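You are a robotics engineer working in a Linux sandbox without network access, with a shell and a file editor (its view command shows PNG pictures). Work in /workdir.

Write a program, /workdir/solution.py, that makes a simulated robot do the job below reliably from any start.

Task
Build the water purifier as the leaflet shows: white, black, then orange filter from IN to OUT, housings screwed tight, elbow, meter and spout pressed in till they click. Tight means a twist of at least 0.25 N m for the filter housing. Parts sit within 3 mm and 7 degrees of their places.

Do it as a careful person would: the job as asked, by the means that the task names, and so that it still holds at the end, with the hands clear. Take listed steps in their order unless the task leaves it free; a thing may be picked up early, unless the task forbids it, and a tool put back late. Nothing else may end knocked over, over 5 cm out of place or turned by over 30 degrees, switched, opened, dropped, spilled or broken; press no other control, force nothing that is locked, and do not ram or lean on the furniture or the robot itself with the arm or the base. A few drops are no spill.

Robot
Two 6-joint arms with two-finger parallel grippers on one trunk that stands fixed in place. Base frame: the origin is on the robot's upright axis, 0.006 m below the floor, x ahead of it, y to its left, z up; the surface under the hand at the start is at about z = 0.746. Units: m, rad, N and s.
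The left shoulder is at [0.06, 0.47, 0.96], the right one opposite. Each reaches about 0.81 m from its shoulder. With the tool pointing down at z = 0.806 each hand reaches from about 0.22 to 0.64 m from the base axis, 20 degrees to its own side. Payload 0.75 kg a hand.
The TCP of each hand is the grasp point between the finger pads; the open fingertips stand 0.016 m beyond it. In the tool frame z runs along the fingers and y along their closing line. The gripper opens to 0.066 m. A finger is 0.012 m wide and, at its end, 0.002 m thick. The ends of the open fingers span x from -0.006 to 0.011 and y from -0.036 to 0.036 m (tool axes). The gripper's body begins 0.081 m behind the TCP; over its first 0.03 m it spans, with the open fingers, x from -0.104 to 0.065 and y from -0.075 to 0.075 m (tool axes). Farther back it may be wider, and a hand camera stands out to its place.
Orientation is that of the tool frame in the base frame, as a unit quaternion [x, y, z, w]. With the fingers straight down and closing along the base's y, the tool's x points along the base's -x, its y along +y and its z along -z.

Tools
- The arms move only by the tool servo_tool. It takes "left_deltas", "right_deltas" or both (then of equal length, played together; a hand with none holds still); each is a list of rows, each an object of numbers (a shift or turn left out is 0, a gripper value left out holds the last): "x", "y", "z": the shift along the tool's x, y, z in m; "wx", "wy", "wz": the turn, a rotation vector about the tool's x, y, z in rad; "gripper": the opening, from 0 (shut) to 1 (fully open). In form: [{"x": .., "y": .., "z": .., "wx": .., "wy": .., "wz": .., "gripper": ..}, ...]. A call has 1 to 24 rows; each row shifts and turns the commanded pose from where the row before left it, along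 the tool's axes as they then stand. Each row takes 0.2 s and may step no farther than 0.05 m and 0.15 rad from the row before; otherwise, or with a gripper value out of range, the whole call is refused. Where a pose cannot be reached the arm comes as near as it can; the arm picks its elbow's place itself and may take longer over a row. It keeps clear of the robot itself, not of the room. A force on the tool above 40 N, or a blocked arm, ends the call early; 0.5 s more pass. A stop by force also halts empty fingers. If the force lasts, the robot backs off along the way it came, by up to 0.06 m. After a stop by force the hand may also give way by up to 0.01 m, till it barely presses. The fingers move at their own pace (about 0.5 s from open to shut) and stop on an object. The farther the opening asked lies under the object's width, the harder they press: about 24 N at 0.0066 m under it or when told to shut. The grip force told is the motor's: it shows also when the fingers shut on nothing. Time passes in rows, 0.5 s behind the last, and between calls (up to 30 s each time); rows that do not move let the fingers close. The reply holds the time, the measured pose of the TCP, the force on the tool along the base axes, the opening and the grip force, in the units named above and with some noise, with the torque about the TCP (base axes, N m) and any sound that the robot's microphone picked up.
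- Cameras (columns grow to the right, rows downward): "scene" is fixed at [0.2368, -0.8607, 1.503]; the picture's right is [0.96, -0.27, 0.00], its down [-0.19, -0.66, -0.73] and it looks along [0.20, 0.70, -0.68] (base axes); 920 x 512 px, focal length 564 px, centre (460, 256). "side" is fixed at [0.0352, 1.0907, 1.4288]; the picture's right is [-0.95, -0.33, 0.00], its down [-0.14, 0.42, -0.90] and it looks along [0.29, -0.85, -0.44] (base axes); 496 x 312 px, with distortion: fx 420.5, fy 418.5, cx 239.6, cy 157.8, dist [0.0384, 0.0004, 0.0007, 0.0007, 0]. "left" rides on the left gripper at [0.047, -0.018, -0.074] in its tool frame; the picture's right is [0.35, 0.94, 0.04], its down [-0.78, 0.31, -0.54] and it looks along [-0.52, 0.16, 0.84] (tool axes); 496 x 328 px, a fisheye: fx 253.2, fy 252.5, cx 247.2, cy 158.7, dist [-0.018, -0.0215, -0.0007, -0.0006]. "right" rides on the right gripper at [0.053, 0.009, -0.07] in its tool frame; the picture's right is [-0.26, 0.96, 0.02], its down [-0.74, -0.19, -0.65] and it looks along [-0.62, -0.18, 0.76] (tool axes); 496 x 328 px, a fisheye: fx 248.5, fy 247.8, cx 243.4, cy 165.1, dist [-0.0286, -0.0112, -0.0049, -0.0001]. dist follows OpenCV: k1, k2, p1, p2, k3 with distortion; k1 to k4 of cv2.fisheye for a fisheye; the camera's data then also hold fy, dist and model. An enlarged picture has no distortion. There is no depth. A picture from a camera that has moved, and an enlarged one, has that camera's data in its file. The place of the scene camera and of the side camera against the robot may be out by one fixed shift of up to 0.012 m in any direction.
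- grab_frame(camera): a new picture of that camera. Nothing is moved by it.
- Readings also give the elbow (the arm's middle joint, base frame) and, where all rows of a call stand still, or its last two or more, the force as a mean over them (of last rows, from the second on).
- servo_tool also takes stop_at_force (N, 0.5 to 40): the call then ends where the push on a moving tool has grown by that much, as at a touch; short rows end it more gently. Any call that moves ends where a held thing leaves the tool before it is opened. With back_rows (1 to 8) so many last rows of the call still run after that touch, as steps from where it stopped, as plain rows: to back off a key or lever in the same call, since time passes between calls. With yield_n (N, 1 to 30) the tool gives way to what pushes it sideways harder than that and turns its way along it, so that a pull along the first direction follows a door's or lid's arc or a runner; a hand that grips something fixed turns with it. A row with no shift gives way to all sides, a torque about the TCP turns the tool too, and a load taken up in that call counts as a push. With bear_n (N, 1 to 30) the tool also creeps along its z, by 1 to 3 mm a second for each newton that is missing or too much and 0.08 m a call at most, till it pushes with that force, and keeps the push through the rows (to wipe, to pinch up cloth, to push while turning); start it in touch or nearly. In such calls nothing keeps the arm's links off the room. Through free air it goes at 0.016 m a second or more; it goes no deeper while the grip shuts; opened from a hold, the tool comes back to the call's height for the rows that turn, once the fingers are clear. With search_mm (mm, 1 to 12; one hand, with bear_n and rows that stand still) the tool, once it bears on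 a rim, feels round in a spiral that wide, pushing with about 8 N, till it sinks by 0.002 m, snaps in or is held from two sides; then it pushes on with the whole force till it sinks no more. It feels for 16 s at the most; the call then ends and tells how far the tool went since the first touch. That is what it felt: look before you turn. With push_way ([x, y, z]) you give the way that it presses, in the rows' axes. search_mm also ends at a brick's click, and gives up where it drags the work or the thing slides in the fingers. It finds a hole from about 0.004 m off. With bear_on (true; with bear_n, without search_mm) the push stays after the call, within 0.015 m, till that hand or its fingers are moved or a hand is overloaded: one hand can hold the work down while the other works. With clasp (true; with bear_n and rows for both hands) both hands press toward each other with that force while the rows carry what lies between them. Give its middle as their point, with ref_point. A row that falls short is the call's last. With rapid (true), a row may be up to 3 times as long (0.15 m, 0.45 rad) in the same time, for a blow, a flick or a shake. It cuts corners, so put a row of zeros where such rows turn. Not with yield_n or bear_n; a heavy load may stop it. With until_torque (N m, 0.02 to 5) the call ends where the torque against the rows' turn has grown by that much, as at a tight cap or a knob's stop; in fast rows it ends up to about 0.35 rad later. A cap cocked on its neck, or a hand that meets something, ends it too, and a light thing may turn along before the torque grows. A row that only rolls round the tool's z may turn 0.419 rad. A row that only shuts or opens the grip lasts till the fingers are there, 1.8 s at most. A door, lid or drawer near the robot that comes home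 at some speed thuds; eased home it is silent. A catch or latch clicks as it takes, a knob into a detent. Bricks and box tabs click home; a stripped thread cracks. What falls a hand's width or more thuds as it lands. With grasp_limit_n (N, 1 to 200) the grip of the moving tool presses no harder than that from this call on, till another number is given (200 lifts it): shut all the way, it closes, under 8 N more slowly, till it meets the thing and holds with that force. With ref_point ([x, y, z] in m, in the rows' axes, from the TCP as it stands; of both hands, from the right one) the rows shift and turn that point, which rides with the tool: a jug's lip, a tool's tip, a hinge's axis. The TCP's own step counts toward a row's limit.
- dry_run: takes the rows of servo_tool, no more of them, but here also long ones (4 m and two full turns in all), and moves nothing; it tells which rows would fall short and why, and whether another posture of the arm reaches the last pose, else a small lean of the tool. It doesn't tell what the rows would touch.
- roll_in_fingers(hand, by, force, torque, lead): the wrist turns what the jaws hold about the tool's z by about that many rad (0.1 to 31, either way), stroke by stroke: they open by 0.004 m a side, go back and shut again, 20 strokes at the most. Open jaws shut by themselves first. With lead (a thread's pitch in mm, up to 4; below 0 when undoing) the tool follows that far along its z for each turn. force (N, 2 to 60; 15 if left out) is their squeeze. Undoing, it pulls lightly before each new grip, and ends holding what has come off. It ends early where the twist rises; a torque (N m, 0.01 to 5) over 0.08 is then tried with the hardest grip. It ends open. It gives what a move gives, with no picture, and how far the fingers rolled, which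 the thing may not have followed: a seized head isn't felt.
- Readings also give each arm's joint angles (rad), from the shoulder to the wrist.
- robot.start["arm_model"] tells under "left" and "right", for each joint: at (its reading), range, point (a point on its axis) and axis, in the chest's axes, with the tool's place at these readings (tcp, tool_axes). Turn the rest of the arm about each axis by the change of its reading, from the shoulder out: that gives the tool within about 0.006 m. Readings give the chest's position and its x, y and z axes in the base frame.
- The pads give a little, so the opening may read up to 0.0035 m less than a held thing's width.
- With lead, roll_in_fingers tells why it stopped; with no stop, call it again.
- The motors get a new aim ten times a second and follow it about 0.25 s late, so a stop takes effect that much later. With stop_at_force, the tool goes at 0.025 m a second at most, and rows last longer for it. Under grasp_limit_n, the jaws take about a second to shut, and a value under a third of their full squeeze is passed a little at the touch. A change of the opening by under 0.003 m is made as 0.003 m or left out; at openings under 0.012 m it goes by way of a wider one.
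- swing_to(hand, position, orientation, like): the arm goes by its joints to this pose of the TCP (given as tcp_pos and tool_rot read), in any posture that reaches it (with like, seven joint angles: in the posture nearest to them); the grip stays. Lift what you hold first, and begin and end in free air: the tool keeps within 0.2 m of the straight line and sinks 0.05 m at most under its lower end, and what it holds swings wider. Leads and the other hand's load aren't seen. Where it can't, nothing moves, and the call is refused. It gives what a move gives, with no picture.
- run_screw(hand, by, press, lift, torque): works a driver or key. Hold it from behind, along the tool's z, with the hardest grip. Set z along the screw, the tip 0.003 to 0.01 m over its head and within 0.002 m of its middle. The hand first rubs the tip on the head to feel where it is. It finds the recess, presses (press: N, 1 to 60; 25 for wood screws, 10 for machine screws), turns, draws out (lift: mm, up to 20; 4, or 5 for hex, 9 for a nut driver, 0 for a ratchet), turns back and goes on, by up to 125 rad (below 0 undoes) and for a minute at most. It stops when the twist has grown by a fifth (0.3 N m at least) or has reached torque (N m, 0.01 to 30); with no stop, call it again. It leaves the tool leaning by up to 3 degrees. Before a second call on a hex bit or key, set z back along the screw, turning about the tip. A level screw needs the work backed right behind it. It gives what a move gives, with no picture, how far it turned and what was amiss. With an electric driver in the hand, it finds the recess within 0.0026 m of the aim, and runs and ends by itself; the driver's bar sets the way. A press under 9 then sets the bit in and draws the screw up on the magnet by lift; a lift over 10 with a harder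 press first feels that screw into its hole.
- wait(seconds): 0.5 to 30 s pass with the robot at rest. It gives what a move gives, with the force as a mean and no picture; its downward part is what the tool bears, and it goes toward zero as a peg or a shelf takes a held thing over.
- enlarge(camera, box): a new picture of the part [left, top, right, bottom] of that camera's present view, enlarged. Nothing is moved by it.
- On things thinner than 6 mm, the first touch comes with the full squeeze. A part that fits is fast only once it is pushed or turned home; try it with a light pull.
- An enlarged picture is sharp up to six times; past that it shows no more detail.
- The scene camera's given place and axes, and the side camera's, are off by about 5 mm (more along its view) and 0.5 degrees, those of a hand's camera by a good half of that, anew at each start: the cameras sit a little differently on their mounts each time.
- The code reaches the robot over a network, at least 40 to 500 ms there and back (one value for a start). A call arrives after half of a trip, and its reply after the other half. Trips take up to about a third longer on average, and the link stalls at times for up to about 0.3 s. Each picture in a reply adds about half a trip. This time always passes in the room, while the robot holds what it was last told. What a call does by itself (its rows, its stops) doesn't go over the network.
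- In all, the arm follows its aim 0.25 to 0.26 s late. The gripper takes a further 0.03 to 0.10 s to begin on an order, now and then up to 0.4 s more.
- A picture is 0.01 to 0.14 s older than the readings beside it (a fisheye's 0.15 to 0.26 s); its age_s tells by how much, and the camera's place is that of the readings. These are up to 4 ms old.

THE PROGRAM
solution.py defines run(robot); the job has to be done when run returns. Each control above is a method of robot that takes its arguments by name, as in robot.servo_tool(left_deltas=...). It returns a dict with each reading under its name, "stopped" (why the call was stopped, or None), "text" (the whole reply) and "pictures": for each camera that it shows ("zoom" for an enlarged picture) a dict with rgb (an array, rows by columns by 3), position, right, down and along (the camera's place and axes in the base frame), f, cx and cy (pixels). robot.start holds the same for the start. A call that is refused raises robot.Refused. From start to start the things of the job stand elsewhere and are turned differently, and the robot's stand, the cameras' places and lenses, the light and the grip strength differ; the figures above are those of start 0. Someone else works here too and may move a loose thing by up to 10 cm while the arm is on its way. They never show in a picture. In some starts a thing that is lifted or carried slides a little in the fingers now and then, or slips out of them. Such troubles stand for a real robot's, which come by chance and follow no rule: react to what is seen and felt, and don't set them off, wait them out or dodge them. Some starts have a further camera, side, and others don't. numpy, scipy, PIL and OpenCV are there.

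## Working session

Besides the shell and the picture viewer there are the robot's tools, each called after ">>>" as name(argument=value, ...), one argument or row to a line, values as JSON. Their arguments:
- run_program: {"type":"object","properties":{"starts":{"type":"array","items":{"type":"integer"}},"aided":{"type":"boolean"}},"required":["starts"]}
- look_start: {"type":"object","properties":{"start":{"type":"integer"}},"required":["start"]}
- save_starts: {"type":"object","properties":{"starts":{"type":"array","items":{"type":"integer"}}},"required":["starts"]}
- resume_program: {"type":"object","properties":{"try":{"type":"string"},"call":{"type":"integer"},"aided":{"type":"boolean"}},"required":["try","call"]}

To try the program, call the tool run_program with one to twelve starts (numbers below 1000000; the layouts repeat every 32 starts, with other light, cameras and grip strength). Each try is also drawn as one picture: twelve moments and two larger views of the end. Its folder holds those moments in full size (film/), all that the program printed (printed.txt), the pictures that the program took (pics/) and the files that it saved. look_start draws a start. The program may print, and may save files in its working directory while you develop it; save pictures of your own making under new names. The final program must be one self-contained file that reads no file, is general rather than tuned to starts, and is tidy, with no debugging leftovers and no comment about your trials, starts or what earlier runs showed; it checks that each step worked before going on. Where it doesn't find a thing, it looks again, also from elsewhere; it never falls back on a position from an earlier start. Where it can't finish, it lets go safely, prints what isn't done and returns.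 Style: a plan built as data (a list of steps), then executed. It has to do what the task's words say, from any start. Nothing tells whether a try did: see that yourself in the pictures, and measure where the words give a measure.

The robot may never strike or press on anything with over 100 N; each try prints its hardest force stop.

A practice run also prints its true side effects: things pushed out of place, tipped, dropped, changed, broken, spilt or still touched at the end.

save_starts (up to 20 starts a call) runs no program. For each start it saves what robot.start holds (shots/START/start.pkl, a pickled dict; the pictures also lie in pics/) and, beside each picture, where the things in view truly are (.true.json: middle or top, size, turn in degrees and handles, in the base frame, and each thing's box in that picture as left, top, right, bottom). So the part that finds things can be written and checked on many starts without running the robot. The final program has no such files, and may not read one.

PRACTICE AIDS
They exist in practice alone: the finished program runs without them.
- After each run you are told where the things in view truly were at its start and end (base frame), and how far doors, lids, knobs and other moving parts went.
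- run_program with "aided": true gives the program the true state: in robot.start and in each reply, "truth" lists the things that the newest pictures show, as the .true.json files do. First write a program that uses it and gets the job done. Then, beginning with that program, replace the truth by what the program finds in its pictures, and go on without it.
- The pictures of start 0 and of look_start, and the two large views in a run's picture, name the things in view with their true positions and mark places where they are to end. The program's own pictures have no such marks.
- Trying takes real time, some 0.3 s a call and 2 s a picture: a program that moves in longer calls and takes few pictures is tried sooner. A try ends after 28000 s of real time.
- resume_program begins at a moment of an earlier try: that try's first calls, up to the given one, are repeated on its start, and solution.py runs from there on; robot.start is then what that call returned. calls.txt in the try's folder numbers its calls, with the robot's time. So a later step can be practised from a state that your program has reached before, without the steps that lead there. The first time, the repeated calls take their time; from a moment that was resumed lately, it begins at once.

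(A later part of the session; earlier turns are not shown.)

```bash
cd /workdir && cat src/h_reach.py src/h_plan.py
```

```text
# ---------------------------------------------------------------------------------------------- grasps and relays

# The hand's frame in the part's frame, the part's width between the fingers, and how much the hold is disliked.
Hold = namedtuple("Hold", "frame width cost")
# One carry: the part, the arm, its hold, where the part is let go, and whether that is its goal.
Leg = namedtuple("Leg", "thing arm hold stop last")


class Stop(namedtuple("Stop", "base local entries push", defaults=((0.0,), 0))):
    """A part's pose on a frame where it is taken or let go, the heights over that at which it enters or meets
    something, and the hardest push that it gets there."""

    @property
    def pose(self):
        return self.base.pose @ self.local

    def offset(self, thing):
        return thing.pose[:3, 3] - self.pose[:3, 3]

    def holds(self, thing):
        """Whether the part has entered what takes it here."""
        offset, entry = self.offset(thing), self.entries[-1]
        return entry > 0 and norm(offset[:2]) < 5 * MM and offset[2] < min(entry - 2.5 * MM, 7 * MM)


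AZIMUTHS = frames(np.zeros(3), spin(2, np.arange(0, 360, 10) * DEG))
BACKING = 0.06
HOVER = 0.018
LEG_COST = 2.0
# The ports in which a fitting may stand loosely for a new hold, and how deep it then stands.
RELAY_PORTS = {"elbow": ("IN",), "spout": ("OUT", "METER")}
LOOSE_DEPTH = 0.014
PORT_INSERTS = {"IN": "strainer", "OUT": "restrictor"}


def opening_for(width):
    return min(width + 14 * MM, 3 * width, FULL_OPENING)


def way_back(name, hand):
    """The shift by which open fingers leave a part: upward, as far as that keeps it between them; but from the spout,
    whose arch may be in that way, they draw straight back."""
    if name == "spout":
        return -0.11 * hand[..., :3, 2]
    closing = hand[..., :3, 1]
    return BACKING * unit(Z - closing * closing[..., 2:] - 0.01 * hand[..., :3, 2])


def hand_on(grip, closing, approach):
    """The hand's frame on a part that it holds at the grip."""
    rotation, tip = np.c_[cross(closing, approach), closing, approach], FINGER[0, 2]
    origin = grip.point - rotation @ (3.45 - 0.08 * grip.bite, 0, tip - grip.bite)
    if grip.floor is not None and approach[2] < -0.45:
        pad = origin + np.array([(x, 0, tip - back) for back in range(12)
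                                 for x in np.linspace(-1.55 - 0.365 * back, 8.45 + 0.2 * back, 11)]) @ rotation.T
        rise = max(grip.floor - pad[:, 2].min(), 0) * Z
        touching = pad[np.abs((pad + rise - grip.point)[:, 2]) < 1.5]
        origin = origin + rise + (grip.point - touching.mean(0)) * (1, 1, 0)
    return pose(origin * MM, rotation)


@functools.cache
def holds_of(name):
    """The ways to hold a part; those of a round one stand for every turn about its axis."""
    kind, holds = KINDS[name], []
    tilts = np.arange(0 if kind.round else -170, 181, 5 if len(kind.grips) == 1 else 10) * DEG

    def gap(hand, balls):
        return (kind.shape.distance(apply(hand, balls[:, :3])) - balls[:, 3]).min()

    for grip in kind.grips:
        ways = [Y] if kind.round else [turn(angle * DEG * Z) @ X for angle in range(0, 180, 15)]
        wide, shut = np.vstack([finger_balls(opening_for(grip.width * MM)), BODY * MM]), finger_balls(grip.width * MM)
        for closing, tilt, flip in itertools.product(ways if grip.closing is None else [grip.closing], tilts, (1, -1)):
            frame = hand_on(grip, flip * closing, turn(closing * tilt) @ -Z)
            if gap(frame, wide) > 2.5 * MM and gap(frame, shut) > -1.5 * MM:
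                holds.append(Hold(frame, grip.width * MM, grip.cost + 0.25 * min(tilt ** 2, 1.2)))
    return holds


def posture_costs(arm, name, hands, rise):
    """The strain of taking or leaving a part with the hand at each of these frames."""
    backs, lifts = hands.copy(), hands.copy()
    backs[..., :3, 3] += way_back(name, hands)
    lifts[..., 2, 3] += rise
    q = arm.posture(np.stack([hands, backs, lifts]))
    slanted = np.abs(hands[..., 2, 1])
    mishaps = sum((step_size(hands, shunned) < 3) * (np.linalg.norm((hands - shunned)[..., 3], axis=-1) < 0.015)
                  for shunned in arm.shunned)
    return np.where((np.ptp(q, axis=0).max(-1) < 1.3) & (hands[..., 2, 2] < 0.05) & (slanted < 0.75),
                    strain(q).max(0) + strain(q[0]) + 2 * slanted ** 2 + 0.7 * mishaps, np.inf)


def room_costs(cell, arm, thing, place, hands, width, foreseen):
    """How tight it is for the open hand to come to each of these frames: by the part itself, and by all else."""
    backs = way_back(thing.name, hands)
    shares = np.linspace(0, 1, 12 if thing.name == "spout" else 4) ** 1.3
    ways = np.repeat(hands[:, None], len(shares), axis=1)
    ways[..., :3, 3] += backs[:, None] * shares[:, None]
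    middles, radii = arm.balls(arm.posture(ways), opening_for(width))
    own = gaps_to(thing.shape, place, middles, radii).min((1, 2)) / (opening_for(width) - width) * 2
    gaps = np.min([clearances(cell, middles, radii, [thing])]
                  + [gaps_to(*obstacle, middles, radii) for obstacle in foreseen], axis=0)
    tips, body = gaps[..., radii == 0].min((1, 2)), gaps[..., radii > 0].min((1, 2))
    costs = (0.6 * ramp(-tips, -4 * MM, 0) ** 2 + 3 * ramp(-tips, 0.5 * MM, 2.5 * MM)
             + 1.5 * ramp(-body, -0.02, 0) ** 2 + 3 * ramp(-body, -2 * MM, MM))
    return (np.where(own > 0.3, 3 * ramp(-own, -0.8, 0) ** 2, np.inf),
            np.where((tips > -2.5 * MM) & (body > -MM), costs, np.inf))


def overhung(cell, thing):
    """Whether a loose part would be knocked from below as this one is lifted."""
    points = apply(thing.pose, thing.shape.skin) + np.linspace(0.015, 0.075, 7)[:, None, None] * Z
    return any(gaps_to(other.shape, other.pose, points, np.zeros(1)).min() < -2 * MM
               for other in cell.loose if other is not thing)


def free_spots(cell, thing, rest, apart, count):
    """Spots on the table, in its frame, with room for the part in that resting pose."""
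    low, high, sides = cell.ground.min_bound, cell.ground.max_bound, cell.ground.equations
    spots = np.stack(np.meshgrid(*(np.arange(a, b, 0.02) for a, b in zip(low, high)), [0]), -1).reshape(-1, 3)
    spots = spots[(spots[:, :2] @ sides[:, :2].T + sides[:, 2]).max(1) < -0.01]
    radius = np.linalg.norm(apply(rest, thing.shape.skin)[:, :2], axis=1).max()
    columns = apply(cell.table.pose, spots[:, None] + np.array([0.004, 0.02, 0.06])[:, None] * Z)
    room = np.min([gaps_to(other.shape, other.pose, columns, np.array(radius)).min(1)
                   for other in cell.known if other is not thing], axis=0)
    room = np.minimum(room, 0.035) - 0.01 * np.linalg.norm(spots - (0.4, 0, 0), axis=1)
    return list(spots[peaks(spots, room, apart, count, 0.008)])


def table_stops(cell, thing):
    """Where the part may be put down on the table, in each way that it can stand or lie."""
    stops = []
    for down in thing.kind.relays:
        rest = resting(thing.shape, down)
        if thing.kind.round and abs(down[2]) == 1:
            stops += [Stop(cell.table, shifted(rest, spot)) for spot in free_spots(cell, thing, rest, 0.05, 60)]
        else:
            stops += [Stop(cell.table, pose(spot) @ spun @ rest)
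                      for spot in free_spots(cell, thing, rest, 0.09, 24) for spun in AZIMUTHS[::3]]
    return stops


def port_stops(cell, thing, later=False):
    """Where a fitting may stand loosely: in its ports, if they are free and have their inserts, now or later."""
    ports = [port for port in RELAY_PORTS.get(thing.name, ())
             if later or all(insert.fitted for insert in cell.named(PORT_INSERTS.get(port)))]
    feet = [np.array(PORTS[port]) * MM - LOOSE_DEPTH * Z for port in ports]
    others = [inverse(cell.manifold.pose) @ other.pose
              for other in cell.known if other.name in FITTINGS and other is not thing]
    return [Stop(cell.manifold, pose(foot) @ spun, (LOOSE_DEPTH,)) for foot in feet for spun in AZIMUTHS[::3]
            if all(norm(other[:3, 3] - foot) > 0.01 for other in others)]


def ledge_stops(cell, thing):
    """Where a round part may stand for a moment on the manifold."""
    spots = [apply(cell.manifold.local, np.array([-0.064, y, 0])) for y in (-0.07, -0.045, -0.02)]
    return [Stop(cell.table, pose(spot)) for spot in spots if thing.kind.round
            and all(norm(other.local[:2, 3] - spot[:2]) > 0.09 for other in cell.loose if other is not thing)]


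class Carries:
    """The cheapest chain of carries that takes a part to the first of the stops, by way of the others if need be.

    The room for the hand is checked only where a chain needs it. Foreseen obstacles are pairs of a shape and its
    pose; with early, the part goes to a relay now, before they are there."""

    def __init__(self, cell, thing, stops, foreseen=(), early=False):
        self.cell, self.thing, self.foreseen, self.early = cell, thing, foreseen, early
        self.stops = [Stop(thing.parent, thing.local, (thing.depth,))] + stops
        bearer = cell.arm_with(thing)
        holds = holds_of(thing.name) + ([Hold(inverse(thing.local), bearer.opening + MM, 2)] if bearer else [])
        self.options = [(arm, hold) for arm in cell.arms.values() for hold in holds]
        self.azimuths = AZIMUTHS if thing.kind.round else AZIMUTHS[:1]
        self.costs = np.full((len(self.stops), len(self.options), len(self.azimuths)), np.inf, np.float32)
        self.checked = np.zeros(self.costs.shape[:2], bool)
        turned = self.azimuths @ np.array([hold.frame for hold in holds])[:, None]
        dislikes = np.array([hold.cost for hold in holds])[:, None] + np.zeros(turned.shape[:2])
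        for i, stop in enumerate(self.stops):
            hands = stop.pose @ turned
            lows = hands[..., 2, 3] + (hands[..., 2, :3] @ (BODY[:, :3] * MM).T - BODY[:, 3] * MM).min(-1)
            for costs, arm in zip(np.split(self.costs[i], 2), cell.arms.values()):
                wrists = hands[..., :3, 3] - HAND_LENGTH * hands[..., :3, 2] - SHOULDERS[arm.side]
                fine = (lows > cell.table.pose[2, 3]) & ((wrists ** 2).sum(-1) < 0.61 ** 2) & (hands[..., 2, 2] < 0.05)
                costs[fine] = (posture_costs(arm, thing.name, hands[fine], stop.entries[0] + HOVER)
                               + (dislikes[fine] + LEG_COST) / 2)
        self.held = (1 + HANDS.index(bearer.side)) * len(holds) - 1 if bearer else None
        if bearer:
            self.costs[0], self.checked[0] = np.inf, True
            self.costs[0, self.held, 0] = 0
        elif overhung(cell, thing):
            self.costs[0] = np.inf
        elif stops and stops[0].holds(thing) and not thing.kind.round:
            swings = [arm.posture(stops[0].pose @ turned) - arm.posture(thing.pose @ turned)
                      for arm in cell.arms.values()]
            self.costs[0] += np.abs(np.vstack(swings)).max(-1) > np.pi
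        self.least = self.costs.min(2)

    def check(self, i, k):
        (arm, hold), place, fine = self.options[k], self.stops[i].pose, np.isfinite(self.costs[i, k])
        own, others = room_costs(self.cell, arm, self.thing, place, place @ self.azimuths[fine] @ hold.frame,
                                 hold.width, () if self.early and i == 0 else self.foreseen)
        self.costs[i, k, fine] += others if k == self.held else others + own
        self.least[i, k], self.checked[i, k] = self.costs[i, k].min(), True

    def chain(self):
        """The cost of the cheapest chain, and its carries, each as (from, option, to)."""
        totals, trail = np.where(np.arange(len(self.stops)) == 0, 0, np.inf), {}
        for count in range(4):
            taken = totals[:, None] + self.least
            taken[0 if count else 1:2] = np.inf
            left = taken.min(0) + self.least
            if self.early and not count:
                left[1] = np.inf
            for i in np.flatnonzero(left.min(1) < totals):
                k = left[i].argmin()
                totals[i], trail[i] = left[i, k], (taken[:, k].argmin(), k, i)
        carries = [trail[1]] if 1 in trail else []
        while carries and carries[0][0] != 0:
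            carries.insert(0, trail[carries[0][0]])
        return totals[1], carries

    def best(self):
        """The cost of the cheapest chain that has room, and its first leg."""
        for _ in range(600):
            cost, carries = self.chain()
            if not carries:
                break
            unchecked = {(i, k) for start, k, end in carries for i in (start, end) if not self.checked[i, k]}
            for i, k in unchecked:
                self.check(i, k)
            if not unchecked:
                start, k, end = carries[0]
                (arm, hold), stop = self.options[k], self.stops[end]
                taken, left = (self.azimuths[self.costs[i, k].argmin()] for i in (start, end))
                return cost, Leg(self.thing, arm, hold._replace(frame=taken @ hold.frame),
                                 stop._replace(local=stop.local @ left @ inverse(taken)), end == 1)
        return np.inf, None


def cheapest(choices):
    return min((carries.best() for carries in choices), key=lambda plan: plan[0], default=(np.inf, None))


def next_leg(cell, things, goal, foreseen=()):
    """The cost of bringing the handiest of the parts to the goal, and the first leg of that."""
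    cost, leg = cheapest(Carries(cell, thing, [goal], foreseen) for thing in things)
    if cost < 2 * LEG_COST + 0.3:
        return cost, leg
    relays = [table_stops(cell, thing) + ledge_stops(cell, thing) + port_stops(cell, thing, bool(foreseen))
              for thing in things]
    return cheapest(Carries(cell, thing, [goal] + stops, foreseen) for thing, stops in zip(things, relays))


def early_leg(cell, thing, goal, foreseen):
    """The cost of bringing the part to the goal if it is first set aside on the table, and that first leg."""
    return Carries(cell, thing, [goal] + table_stops(cell, thing), foreseen, early=True).best()


def better_early(cell, thing, goal, foreseen):
    """Whether the foreseen obstacles would make the part much harder to fetch than it is now."""
    if all(norm((place[:3, 3] - thing.middle)[:2]) > 0.25 for _, place in foreseen):
        return False
    with cell.without([other for other in cell.loose if other is not thing]):
        late = next_leg(cell, [thing], goal, foreseen)[0]
        return late > 2 * LEG_COST + 1 and early_leg(cell, thing, goal, foreseen)[0] + 1 < late


def clearing_leg(cell, thing, wanted):
    """The leg, if any, that takes a part out of the way of the wanted one: to a spare port, or else to the table."""
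    stops = [stop for stop in table_stops(cell, thing) if norm((stop.pose[:3, 3] - wanted.middle)[:2]) > 0.2]
    stops.sort(key=lambda stop: step_size(stop.pose, thing.pose) + stop.pose[0, 3] / 0.03)
    for some in (port_stops(cell, thing) if wanted.name != "meter" else [], stops[:12], stops[12:80]):
        leg = cheapest(Carries(cell, thing, [stop]) for stop in some)[1]
        if leg:
            return leg._replace(last=False)
    return None


def resting_leg(cell, thing):
    """The leg, if any, that puts a held part down on the nearest free spot, with the least turn that lets it rest."""
    down = -thing.pose[2, :3]
    spun = turn(yaw_of(down) * Z) if thing.kind.round else np.eye(3)
    for way in sorted((spun @ way for way in thing.kind.downs), key=lambda way: angle_between(way, down)):
        rest = resting(thing.shape, way)
        rest = pose(rotation=thing.pose[:3, :3] @ turn_onto(unit(way), down) @ rest[:3, :3].T) @ rest
        for spot in sorted(free_spots(cell, thing, rest, 0.05, 60), key=lambda spot: norm((spot - thing.middle)[:2])):
            leg = Carries(cell, thing, [Stop(cell.table, shifted(rest, spot))]).best()[1]
            if leg:
                return leg._replace(last=False)
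    return None


def longest_stroke(cell, thing):
    """The leg whose hold can turn an upright part farthest clockwise from where it takes it, and that angle."""
    carries, best, best_worth = Carries(cell, thing, []), None, 0
    for k in np.flatnonzero(np.isfinite(carries.costs[0]).sum(1) > 2):
        carries.check(0, k)
        (arm, hold), costs = carries.options[k], carries.costs[0, k] - LEG_COST / 2
        q = arm.posture(thing.pose @ AZIMUTHS @ hold.frame)
        smooth = np.abs(q - np.roll(q, 1, axis=0)).max(1) < 0.5
        for first, count in itertools.product(range(len(AZIMUTHS)), range(2, 19)):
            passed = np.arange(first, first - count - 1, -1)
            worth = smooth[passed[:-1]].all() * (count - 1.7) / (1.5 + hold.cost + costs[passed].max())
            if worth > best_worth:
                taken = hold._replace(frame=AZIMUTHS[first] @ hold.frame)
                best, best_worth = (Leg(thing, arm, taken, carries.stops[0], False), count * 10 * DEG), worth
    if not best:
        raise Trouble(f"no room to turn the {thing.name}")
    return best

# ---------------------------------------------------------------------------------------------------- planning

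def strain(q):
    """How hard postures are on an arm: nothing well within its joints' ranges, endless beyond them."""
    room = np.minimum(q - LOWEST, HIGHEST - q)
    return np.where(room.min(-1) < 0, np.inf, (ramp(-room / (0.3, 0.33, 0.55, 0.5, 0.35, 0.3), -1, 0) ** 2).sum(-1))


def gaps_to(shape, place, middles, radii):
    """How far the balls stay from the shape, if that is less than 4 cm."""
    local = apply(inverse(place), middles)
    near = np.linalg.norm(local - shape.bounds[0], axis=-1) - radii < shape.bounds[1] + 0.04
    gaps = np.full(near.shape, 0.04)
    gaps[near] = np.minimum(shape.distance(local[near]) - np.broadcast_to(radii, near.shape)[near], 0.04)
    return gaps


def clearances(cell, middles, radii, ignored=()):
    """How far the balls stay from the robot's stand, the wall, the table and the things on it."""
    gaps = np.minimum(middles[..., 2] - cell.table.pose[2, 3], WORK_AREA[1, 0] - middles[..., 0]) - radii
    gaps = np.minimum(gaps, gaps_to(stand_shape(), pose(), middles, radii))
    for thing in cell.known:
        if thing not in ignored:
            gaps = np.minimum(gaps, gaps_to(thing.shape, thing.pose, middles, radii))
    return gaps


def retreats(side, q):
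    """Postures that lead away from this one: up, back along the tool, and up about the shoulder."""
    start, postures = tool_at(side, q), [q]
    for rise, back in ((0.04, 0), (0.09, 0), (0.15, 0), (0.22, 0), (0.015, 0.04), (0.07, 0.07), (0.14, 0.12)):
        tool = shifted(start, rise * Z - back * start[:3, 2])
        wrist = apply(tool, -HAND_LENGTH * Z) - SHOULDERS[side]
        tool = shifted(tool, -unit(wrist) * max(norm(wrist) - 0.6, 0))
        postures.append(np.clip(posture(side, tool), np.minimum(LOWEST, q), np.maximum(HIGHEST, q)))
    return postures + [angles - (0, 0.25, 0, 0, 0, 0) for angles in postures[::2]]


def paced(side, corners, pace):
    """Postures a row apart along the corners, which start and end gently."""
    dense = np.vstack([np.linspace(a, b, 20, endpoint=False) for a, b in zip(corners, corners[1:])] + [corners[-1]])
    tools = tool_at(side, dense)
    steps = np.maximum(step_size(tools[:-1], tools[1:]), np.abs(np.diff(dense, axis=0)).max(1) / 0.2)
    lengths = np.r_[0, np.cumsum(steps)]
    rows = np.arange(int(lengths[-1] / pace) + 3)
    speeds = np.minimum(np.minimum((rows + 1) / 2, (rows[::-1] + 0.5) / 2.5), 1)
    marks = np.cumsum(speeds) / speeds.sum() * lengths[-1]
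    return np.stack([np.interp(marks, lengths, angles) for angles in dense.T], -1)


def straight(arm, hand):
    """The postures, if any, that take the hand to that frame while its load's foot, or else itself, goes straight."""
    guide = arm.load.local if arm.load else pose()
    start, end = arm.hand.pose @ guide, hand @ guide
    twist, shares = twist_between(start, end), np.linspace(0, 1, int(step_size(start, end) / 0.3) + 2)
    path = arm.posture(np.array([nudged(start, twist * share) for share in shares]) @ inverse(guide))
    return path[1:] if np.abs(np.diff(path, axis=0)).max() < 0.6 else None


def route(cell, arm, goal, pace):
    """The postures of a way to the goal that keeps the arm and its load clear of everything; a tight way is slow."""
    load = apply(arm.load.local, arm.load.shape.skin) if arm.load else None
    nodes = np.array(retreats(arm.side, arm.q) + retreats(arm.side, goal)[::-1])
    ends, radii = arm.balls(nodes[[0, -1]], arm.opening, load)
    end_gaps = clearances(cell, ends, radii, [arm.load]).min(1)

    def shortfall(a, b):
        middles = arm.balls(paced(arm.side, [a, b], 0.4), arm.opening, load)[0]
        gaps = clearances(cell, middles, radii, [arm.load]).min(1)
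        moves = np.linalg.norm(middles[:, None] - ends, axis=-1).max(-1)
        wanted = np.minimum((end_gaps - 2 * MM + 0.12 * moves).min(1), 0.035)
        return np.where(gaps < np.minimum(wanted, 0.4 * wanted + MM), np.inf, np.maximum(wanted - gaps, 0)).max()

    tools, shortfalls = tool_at(arm.side, nodes), {}
    costs = 1 + np.maximum(step_size(tools[:, None], tools), np.abs(nodes[:, None] - nodes).max(-1) / 0.2)
    while True:
        trail, chain = dijkstra(costs, indices=0, return_predecessors=True)[1], [len(nodes) - 1]
        while trail[chain[0]] >= 0:
            chain.insert(0, trail[chain[0]])
        if chain[0]:
            raise Trouble("no free way for the arm")
        unchecked = [edge for edge in itertools.pairwise(chain) if edge not in shortfalls]
        if not unchecked:
            tightness = max(shortfalls[edge] for edge in itertools.pairwise(chain)) / 0.01
            return paced(arm.side, nodes[chain], pace / (1 + tightness))
        for edge in unchecked:
            shortfalls[edge] = shortfall(*nodes[list(edge)])
            costs[edge] += 1.5 * shortfalls[edge] / MM


def parking(cell, arm):
    """A posture beside the table in which the arm hides little of it from the fixed cameras."""
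    spots = np.stack(np.meshgrid(np.linspace(0.25, 0.8, 12), np.linspace(-0.65, 0.55, 25), TABLE_HEIGHT), -1)

    def hidden_share(q, name):
        eye = cell.cameras[name].pose[:3, 3]
        return arm_shape(arm.side, q).hides(spots.reshape(-1, 3), eye, 0.02).mean()

    headings = spin(2, np.arange(60, 111, 10) * DEG * (1 if arm.side == "left" else -1))
    postures = posture(arm.side, frames(SHOULDERS[arm.side] + headings @ (0.25, 0, 0.14), headings @ turn(np.pi * Y)))
    weights = {name: 1 if name == "scene" else 0.4 for name in cell.fixed_cameras}
    costs = [0.01 * abs(q[0]) + sum(weight * hidden_share(q, name) for name, weight in weights.items())
             for q in postures]
    return postures[np.argmin(costs)]


def viewpoints(cell, arm, point, count, across=None):
    """Postures, each as unlike the others as may be, from which the hand's camera faces the point.

    A flat thing's turn shows best from above and aslant: across is the normal of its plane."""
    random, outward = np.random.default_rng(1), yaw_of(point - SHOULDERS[arm.side])
    rotations = (spin(2, outward + random.uniform(-0.9, 0.9, 900)) @ spin(1, np.pi - random.uniform(-0.2, 0.9, 900))
                 @ spin(2, random.uniform(-np.pi, np.pi, 900)))
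    lens = arm.camera.local
    rays, ranges = rotations @ unit(lens[:3, 2] - 0.15 * lens[:3, 1]), random.uniform(0.27, 0.42, (900, 1))
    q = posture(arm.side, frames(point - rotations @ lens[:3, 3] - rays * ranges, rotations))
    middles, radii = arm.balls(q, FULL_OPENING)
    fine = (strain(q) < 0.3) & ((middles[..., 2] - radii).min(1) > cell.table.pose[2, 3] + 0.19)
    fine[fine] = clearances(cell, middles[fine], radii).min(1) > 0.039
    best = fine if across is None else fine & (rays[:, 2] < -0.65) & (np.abs(np.abs(rays @ across) - 0.47) < 0.2)
    q = q[best if best.sum() >= count else fine]
    chosen = list(q[np.argsort(np.abs(q - arm.q).sum(1))[:1]])
    while 0 < len(chosen) < min(count, len(q)):
        unlike = np.linalg.norm((q[:, None] - chosen) * (1, 2, 1.5, 1.2, 1.2, 0.5), axis=2).min(1)
        chosen.append(q[unlike.argmax()])
    return sorted(chosen, key=lambda angles: angles[5])
```

```bash
cd /workdir && cat src/i_move.py src/f_arm.py
```

```text
# ------------------------------------------------------------------------------------------------------ moving

def trimmed(trim, aside, most):
    """A sideways correction of the aim, once the hand is found so far aside of its line."""
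    return np.clip(trim - unit(aside) * max(norm(aside) - MM, 0), -most, most)


class Mover:
    """Moves the arms, one at a time."""

    def __init__(self, robot):
        self.robot, self.cell = robot, Cell(robot)
        self.parkings = {side: parking(self.cell, arm) for side, arm in self.cell.arms.items()}

    def servo(self, arm, rows, **options):
        """Plays the rows up to their end or a stop; gives the last reply."""
        for first in range(0, len(rows), 24):
            held_at = arm.opening
            reply = self.robot.servo_tool(**{f"{arm.side}_deltas": rows[first:first + 24]}, **options)
            self.cell.read(reply)
            if reply["stopped"]:
                arm.drive.lose_command(arm.joints.read)
            if arm.load:
                heard = str(reply.get("heard"))
                arm.load.clicked = "pop" not in heard and (arm.load.clicked or "snap" in heard or "click" in heard)
                if arm.opening < 0.3 * held_at or "left the tool" in (reply["stopped"] or ""):
                    thing, arm.load, arm.way_out = arm.load, None, (0, BACKING * Z)
                    thing.lose()
                    raise Trouble(f"the {thing.name} slipped out of the fingers")
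            if reply["stopped"]:
                break
        return reply

    def follow(self, arm, path, push=None, **options):
        """Takes the arm through the postures: in free air, or else in touch and pushing down that hard."""
        before = arm.joints.read
        path = np.clip(path, LOWEST - 0.08, HIGHEST + 0.08) - arm.joints.offsets
        reply = self.servo(arm, arm.drive.rows(before, path, push or 0) + [{}], **options)
        if push is None and (reply["stopped"] or not arm.drive.learn(before, arm.joints.read)):
            raise Trouble(f"something held the {arm.side} arm up")
        return reply

    def glide(self, arm, hand, push=None):
        path = straight(arm, hand)
        if path is None:
            raise Trouble(f"the {arm.side} arm cannot go straight there")
        return self.follow(arm, path, push)

    def set_opening(self, arm, opening):
        self.servo(arm, [{"gripper": float(np.clip(opening / FULL_OPENING, 0, 1))}])

    def draw(self, arm, start, way, length, step, hardest):
        """Takes the hand out of a tight place, step by step along a line from the start. Where it catches, it eases
        off, is steered back to the line and pulls harder. Gives the start as it had to be aimed at."""
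        trim, pull, gone = np.zeros(3), 0, 0
        while gone < length:
            self.glide(arm, shifted(start, (gone + step) * way + trim), -pull)
            moved = (arm.hand.pose - start)[:3, 3]
            before, gone = gone, moved @ way
            trim = trimmed(trim, moved - gone * way, 5 * MM)
            if gone - before < step / 5:
                self.glide(arm, shifted(start, (gone - MM) * way + trim), 0)
                if pull >= hardest:
                    raise Trouble(f"the {arm.side} hand is caught")
                pull += 6
        return shifted(start, trim)

    def back_off(self, arm):
        """Opens the fingers, unless they carry something, and takes them away from what they were at."""
        if arm.way_out and not arm.load:
            (opening, shift), arm.way_out, start = arm.way_out, None, arm.hand.pose
            if arm.opening < opening - 3 * MM:
                self.set_opening(arm, opening)
            self.glide(arm, shifted(self.draw(arm, start, unit(shift), 0.018, 0.013, 12), shift), 0)

    def park(self, *arms):
        for arm in arms:
            if np.abs(arm.q - self.parkings[arm.side]).max() > 0.25:
                self.follow(arm, route(self.cell, arm, self.parkings[arm.side], 0.9))

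    def park_both(self):
        self.park(*self.cell.arms.values())

    def travel(self, arm, goal):
        self.park(*(other for other in self.cell.arms.values() if other is not arm))
        self.follow(arm, route(self.cell, arm, goal, 0.7 if arm.load else 0.9))


# ----------------------------------------------------------------------------------------------------- finding

class Finder(Mover):
    """Finds the things, and finds them again."""

    def survey(self):
        """Finds the manifold, aligns the fixed cameras by it, and looks through them for all else."""
        cell = self.cell
        if not (cell.manifold.parent or self.locate(cell.manifold)):
            raise Trouble("the manifold was not found")
        self.park_both()
        cell.watch(cell.manifold, cell.fixed_cameras)
        for name in cell.fixed_cameras:
            if len(cell.known) < len(cell.things):
                cell.survey(name, cell.panorama(name))

    def calibrate(self, side):
        """Learns the errors of an arm and of its camera from views of the manifold and of the fingers."""
        cell, arm, good = self.cell, self.cell.arms[side], 0
        point = apply(cell.manifold.pose, np.array([-0.03, 0.04 if side == "left" else -0.04, 0]))
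        for i, goal in enumerate(viewpoints(cell, arm, point, 7)):
            self.set_opening(arm, FULL_OPENING if i % 2 == 0 else 40 * MM)
            self.travel(arm, goal)
            view = cell.panorama(side)
            if i < 4:
                cell.see_fingers(view, arm)
            good += bool(cell.see(view, cell.manifold))
            if good > 3:
                cell.survey(side, view)
        if good < 4:
            raise Trouble(f"the {side} hand's camera did not see the manifold often enough")

    def stations(self, point, count, across=None):
        """Brings the nearer hand's camera to places from which it faces the point; gives its name at each."""
        arm = self.cell.arms[min(HANDS, key=lambda side: norm(SHOULDERS[side] - point))]
        for goal in viewpoints(self.cell, arm, point, count, across):
            self.set_opening(arm, FULL_OPENING)
            self.travel(arm, goal)
            yield arm.side

    def views(self, last_seen):
        """Views that may show a missing thing, the likeliest first, each with the region to search."""
        cell, level = self.cell, self.cell.table.pose[2, 3]
        if last_seen is not None:
            for name in self.stations(np.r_[last_seen[:2], level], 2):
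                yield name, cell.panorama(name), (last_seen, 0.14)
        self.park_both()
        for name in cell.fixed_cameras:
            yield name, cell.panorama(name), None
        for y, x in itertools.product((0.1, 0.4, -0.15, -0.5), (0.38, 0.68)):
            for name in self.stations(np.array([x, y, level]), 1):
                yield name, cell.panorama(name), (np.array([x, y]), 0.22)

    def see_in_port(self, thing, local):
        """Tells whether a bent fitting is seen near that pose on the manifold. One view may mistake its turn, so it is
        looked at from five sides, and the median of what they tell is taken."""
        cell, twists = self.cell, []
        thing.set(cell.manifold, local, PORT_DOUBT)
        self.park_both()
        stations = self.stations(thing.middle, 5 - len(cell.fixed_cameras), thing.pose[:3, 1])
        for name in itertools.chain(cell.fixed_cameras, stations):
            if any(cell.watch(thing, [name], [cell.manifold], 0.08)):
                twists.append(twist_between(local, thing.local))
            thing.set(cell.manifold, local, PORT_DOUBT)
        if len(twists) > 1:
            thing.set(cell.manifold, nudged(local, np.median(twists, axis=0)), spreads(0.4, np.array([0.5, 0.5, 0.8])))
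        return len(twists) > 1

    def see_at(self, thing, base, local):
        """Tells whether the thing is seen near that pose on the base; if not, it counts as lost."""
        cell = self.cell
        thing.set(base, local, rest_doubt(thing.kind, local, 3, 4) if base is cell.table else SEAT_DOUBT)
        near = [side for side in HANDS if norm(cell.cameras[side].pose[:3, 3] - thing.middle) < 0.45]
        if base is cell.table:
            seen = any(cell.watch(thing, near)) or any(cell.watch(thing, cell.fixed_cameras))
        elif thing.kind.round:
            seen = any(cell.watch(thing, near + cell.fixed_cameras, [base], max(0.05, thing.shape.bounds[1] + 0.02)))
        else:
            seen = self.see_in_port(thing, local)
        if not seen:
            thing.lose()
        return seen

    def locate(self, thing, guess=None):
        """Looks for a lost thing at the guess (a base and a pose on it) and in every way that it may rest."""
        cell = self.cell
        for name, view, near in self.views(thing.last_seen):
            if guess:
                self.see_at(thing, *guess)
            if not thing.parent and thing.name in FITTINGS:
                if not cell.holder.parent:
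                    cell.search(name, view, [cell.holder], (-Z,), near, 0.0)
                cell.search_sockets(name, view, thing)
            if not thing.parent:
                cell.search(name, view, [thing], thing.kind.downs, near)
            if thing.parent:
                return True
        thing.blanks.clear()
        return False

    def find_the_rest(self):
        """Looks from elsewhere for the parts that the first views did not show."""
        cell, views = self.cell, self.views(None)
        while cell.missing and (found := next(views, None)):
            cell.survey(*found[:2], any_face=True)
        cell.mark_ground()

# -------------------------------------------------------------------------------------------------------- arms

FULL_OPENING = 66 * MM
SLACK = spreads(0.4, 0.15)
FRICTION = np.array([2, 12.5, 8, 2.5, 4, 2.5]) * 1e-3
STIFFNESS = np.array([200.0, 285, 270, 75, 56, 9])
JITTER = spreads(0.6, 0.16)
ROW_KEYS = ("x", "y", "z", "wx", "wy", "wz")
# Balls that cover the gripper's body: x, y, z and radius in the tool's frame, in mm.
BODY = np.array([(x, y, -97, 18) for x in (-19, 19) for y in (-30, 0, 30)]
                + [(x, y, -96, 17) for x in (-10, 10) for y in (-60, 60)]
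                + [(0, 0, -130, 32), (0, 0, -165, 32), (0, 0, -200, 38), (-42, 0, -122, 18)]
                + [(x, y, z, 17) for x, z in ((-66, -108), (-88, -98), (-78, -126), (-97, -114)) for y in (-9, 9)])


def sag(side, q):
    """By how much the motors' aims must lie off a posture to bear the arm's weight."""
    tool, axes, points = links(side, q)
    middle = tool[..., None, :3, 3] - 0.1 * tool[..., None, :3, 2]
    lags = (axes * cross(middle - points, Z)).sum(-1) * (0, 0.026, 0.024, 0.11, 0.06, 0)
    lags[..., 1] += 0.04 * (axes[..., 1, :] * cross(points[..., 2, :] - points[..., 1, :], Z)).sum(-1)
    return lags


def finger_balls(opening):
    """Balls that cover both fingers: mere points on the blades, larger ones behind."""
    balls = [(-9, 17, -60, 13), (9, 17, -60, 13)]
    for back in (0, 4, 9, 15, 22, 31, 40, 48, 56):
        near, far, thick = 8.45 + 0.2 * back, -1.55 - 0.365 * back, 1.4 + 0.45 * back
        balls += [(x, y, 16.3 - back, 0) for x, share in ((near, 1), ((near + far) / 2, 0.8), (far, 0.6))
                  for y in (0.1 * back, share * thick)]
    balls = np.array(balls) * MM + (0, opening / 2, 0, 0)
    return np.vstack([balls, balls * (1, -1, 1, 1)])


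def arm_shape(side, q):
    """The bulk of an arm without its fingers, in the base frame."""
    shape, (tool, _, points) = Shape(), links(side, q)
    shape.rod(points[1] / MM - 200 * Z, points[1] / MM, 60)
    for a, b in zip(points[1:4], [*points[2:4], apply(tool, -0.1 * Z)]):
        shape.rod(a / MM, b / MM, 36)
    for box in (((-30, 30), (-75, 75), (-112, -81)), ((-105, -30), (-24, 24), (-135, -88)),
                ((-20, 20), (-55, 55), (-81, -40)), ((20, 68), (-22, 22), (-95, -68))):
        shape.hull(apply(tool, np.array(list(itertools.product(*box))) * MM) / MM)
    return shape


@functools.cache
def stand_shape():
    """The robot's platform and the feet of its arms, in the base frame."""
    shape = Shape()
    shape.hull(list(itertools.product((-300, 190), (-620, 620), (700, 850))))
    for shoulder in SHOULDERS.values():
        shape.rod(shoulder / MM - 200 * Z, shoulder / MM + 40 * Z, 85)
    return shape


def step_size(a, b):
    """The size of the steps between frames, in rows at full pace."""
    cosine = ((a[..., :3, :3] * b[..., :3, :3]).sum((-1, -2)) - 1) / 2
    return np.maximum(np.linalg.norm(a[..., :3, 3] - b[..., :3, 3], axis=-1) / 0.048,
                      np.arccos(np.clip(cosine, -1, 1)) / 0.145)


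class Drive:
    """Learns how far an arm's joints trail their aims, and aims so that they arrive."""

    def __init__(self, side, q):
        self.side = side
        self.command = tool_at(side, q + sag(side, q))
        self.bias, self.friction, self.way = np.zeros(6), FRICTION.copy(), np.zeros(6)
        self.covariance = np.diag(np.square(np.r_[np.full(6, 3e-3), 0.25 * FRICTION, np.zeros(6)]))
        self.lose_command(q)

    def lose_command(self, q):
        """The commanded pose is known only roughly, as at the start or after a stop."""
        self.command, self.way = tool_at(self.side, q + sag(self.side, q)), np.zeros(6)
        self.doubt_command(spreads(6, 1))

    def doubt_command(self, doubt):
        to_origin = lever(-self.command[:3, 3])
        self.covariance[12:, 12:] += to_origin @ doubt @ to_origin.T

    def rows(self, q, path, push):
        """The rows that take the joints from q through the postures, with a downward push of the tool."""
        rows = []
        for before, goal in zip([q] + list(path), path):
            self.way = np.where(np.abs(goal - before) > 0.7e-3, np.sign(goal - before), self.way)
            aim = goal + sag(self.side, goal) + self.bias + self.friction * self.way
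            target = tool_at(self.side, aim - joint_rates(self.side, goal)[2] * push / STIFFNESS)
            twist, count = twist_between(self.command, target), int(step_size(self.command, target)) + 1
            for _ in range(count):
                local = both(self.command[:3, :3].T) @ twist / count
                rows.append(dict(zip(ROW_KEYS, local.round(6).tolist())))
                self.command = nudged(self.command, twist / count)
        return rows

    def learn(self, before, q):
        """Takes in where the joints came to rest after a move, unless something must have held the tool up."""
        travel = min(0.03 + np.abs(q - before).sum(), 1)
        self.covariance[:6, :6] += np.diag(np.square(1e-3 * np.array([1, 3, 2.5, 2, 2, 1.5]))) * travel
        rates = joint_rates(self.side, q)
        miss = twist_between(tool_at(self.side, q + sag(self.side, q) + self.bias + self.friction * self.way),
                             self.command)
        slopes = np.c_[rates, rates * self.way, -lever(self.command[:3, 3])]
        noise = JITTER + rates @ np.diag(np.square(self.friction * (1.12 - np.abs(self.way)))) @ rates.T
        spread = slopes @ self.covariance @ slopes.T + noise
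        excess = np.abs(miss[:3]) - 4 * np.sqrt(np.diag(spread)[:3])
        if excess.max() > 0.01 or (miss[2] < 0 and excess[2] > 2.5 * MM):
            self.doubt_command(spreads(norm(miss[:3]) / MM, norm(miss[3:]) / DEG))
            return False
        gain = np.linalg.solve(spread, slopes @ self.covariance).T
        step = gain @ miss
        self.covariance -= gain @ slopes @ self.covariance
        self.bias += step[:6]
        self.friction = np.clip(self.friction + step[6:12], 0.3 * FRICTION, 2.5 * FRICTION)
        self.command = nudged(self.command, step[12:], np.zeros(3))
        return True


class Arm:
    """One arm. Its postures are the true joint angles, as far as they are known. Its way out is the opening and the
    shift that free its fingers; it shuns the frames of the hand at which something went wrong."""

    def __init__(self, estimate, side, start):
        self.side, self.load, self.opening = side, None, FULL_OPENING
        self.way_out, self.shunned, self.tries_with_load = None, [], 0
        self.joints = Joints(estimate, side)
        self.wrist = Frame(estimate, self.joints, pose(), SLACK)
        self.hand = Frame(estimate, self.wrist, pose(), spreads(0.5, 0.2))
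        tool = self.tool_in(start)
        self.joints.read = posture(side, tool)
        self.mount = inverse(tool) @ picture_pose(start["pictures"][side])
        self.camera = Frame(estimate, self.wrist, self.mount, spreads(3.5, 0.4))
        self.drive = Drive(side, self.joints.read)
        lens = self.mount[:3, 3] - 0.009 * self.mount[:3, 2]
        self.body = np.vstack([BODY * MM, np.r_[lens, 0.016], np.r_[lens * (0.65, 1, 1.15), 0.012]])

    @property
    def q(self):
        return self.joints.angles

    def tool_in(self, reply):
        return pose(reply[f"{self.side}_tcp_pos"], Rotation.from_quat(reply[f"{self.side}_tool_rot"]).as_matrix())

    def read(self, tool):
        """Takes in a reading of the tool's pose; what was learnt of the arm's slack holds only nearby."""
        q = posture(self.side, tool)
        kept = np.exp(-np.abs(q - self.joints.read).sum() / 0.8)
        self.joints.read = q
        self.wrist.local = nudged(pose(), kept * twist_between(pose(), self.wrist.local))
        self.wrist.fade(kept)
        self.wrist.loosen((1 - kept ** 2) * SLACK)

    def posture(self, hand):
        return posture(self.side, hand @ inverse(self.wrist.local @ self.hand.local))

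    def balls(self, q, opening, load=None):
        """The middles of balls that cover the forearm, the gripper and points of a load, and their radii."""
        tool, _, points = links(self.side, q)
        local = np.vstack([finger_balls(opening), self.body] + ([] if load is None else [np.c_[load, 0 * load[:, 0]]]))
        middles = local[:, :3] @ np.swapaxes(tool[..., :3, :3], -1, -2) + tool[..., None, :3, 3]
        shares = np.linspace(0.15, 1, 6)[:, None]
        forearm = points[..., None, 3, :] * (1 - shares) + points[..., None, 2, :] * shares
        return np.concatenate([middles, forearm], -2), np.r_[local[:, 3], np.full(len(shares), 0.036)]

    def screens(self, own_view):
        """The shapes with which the arm hides things, and their poses."""
        fingers = (fingers_shape(round(self.opening / MM)), self.hand.pose)
        return [fingers] if own_view else [fingers, (arm_shape(self.side, self.q), pose())]
```

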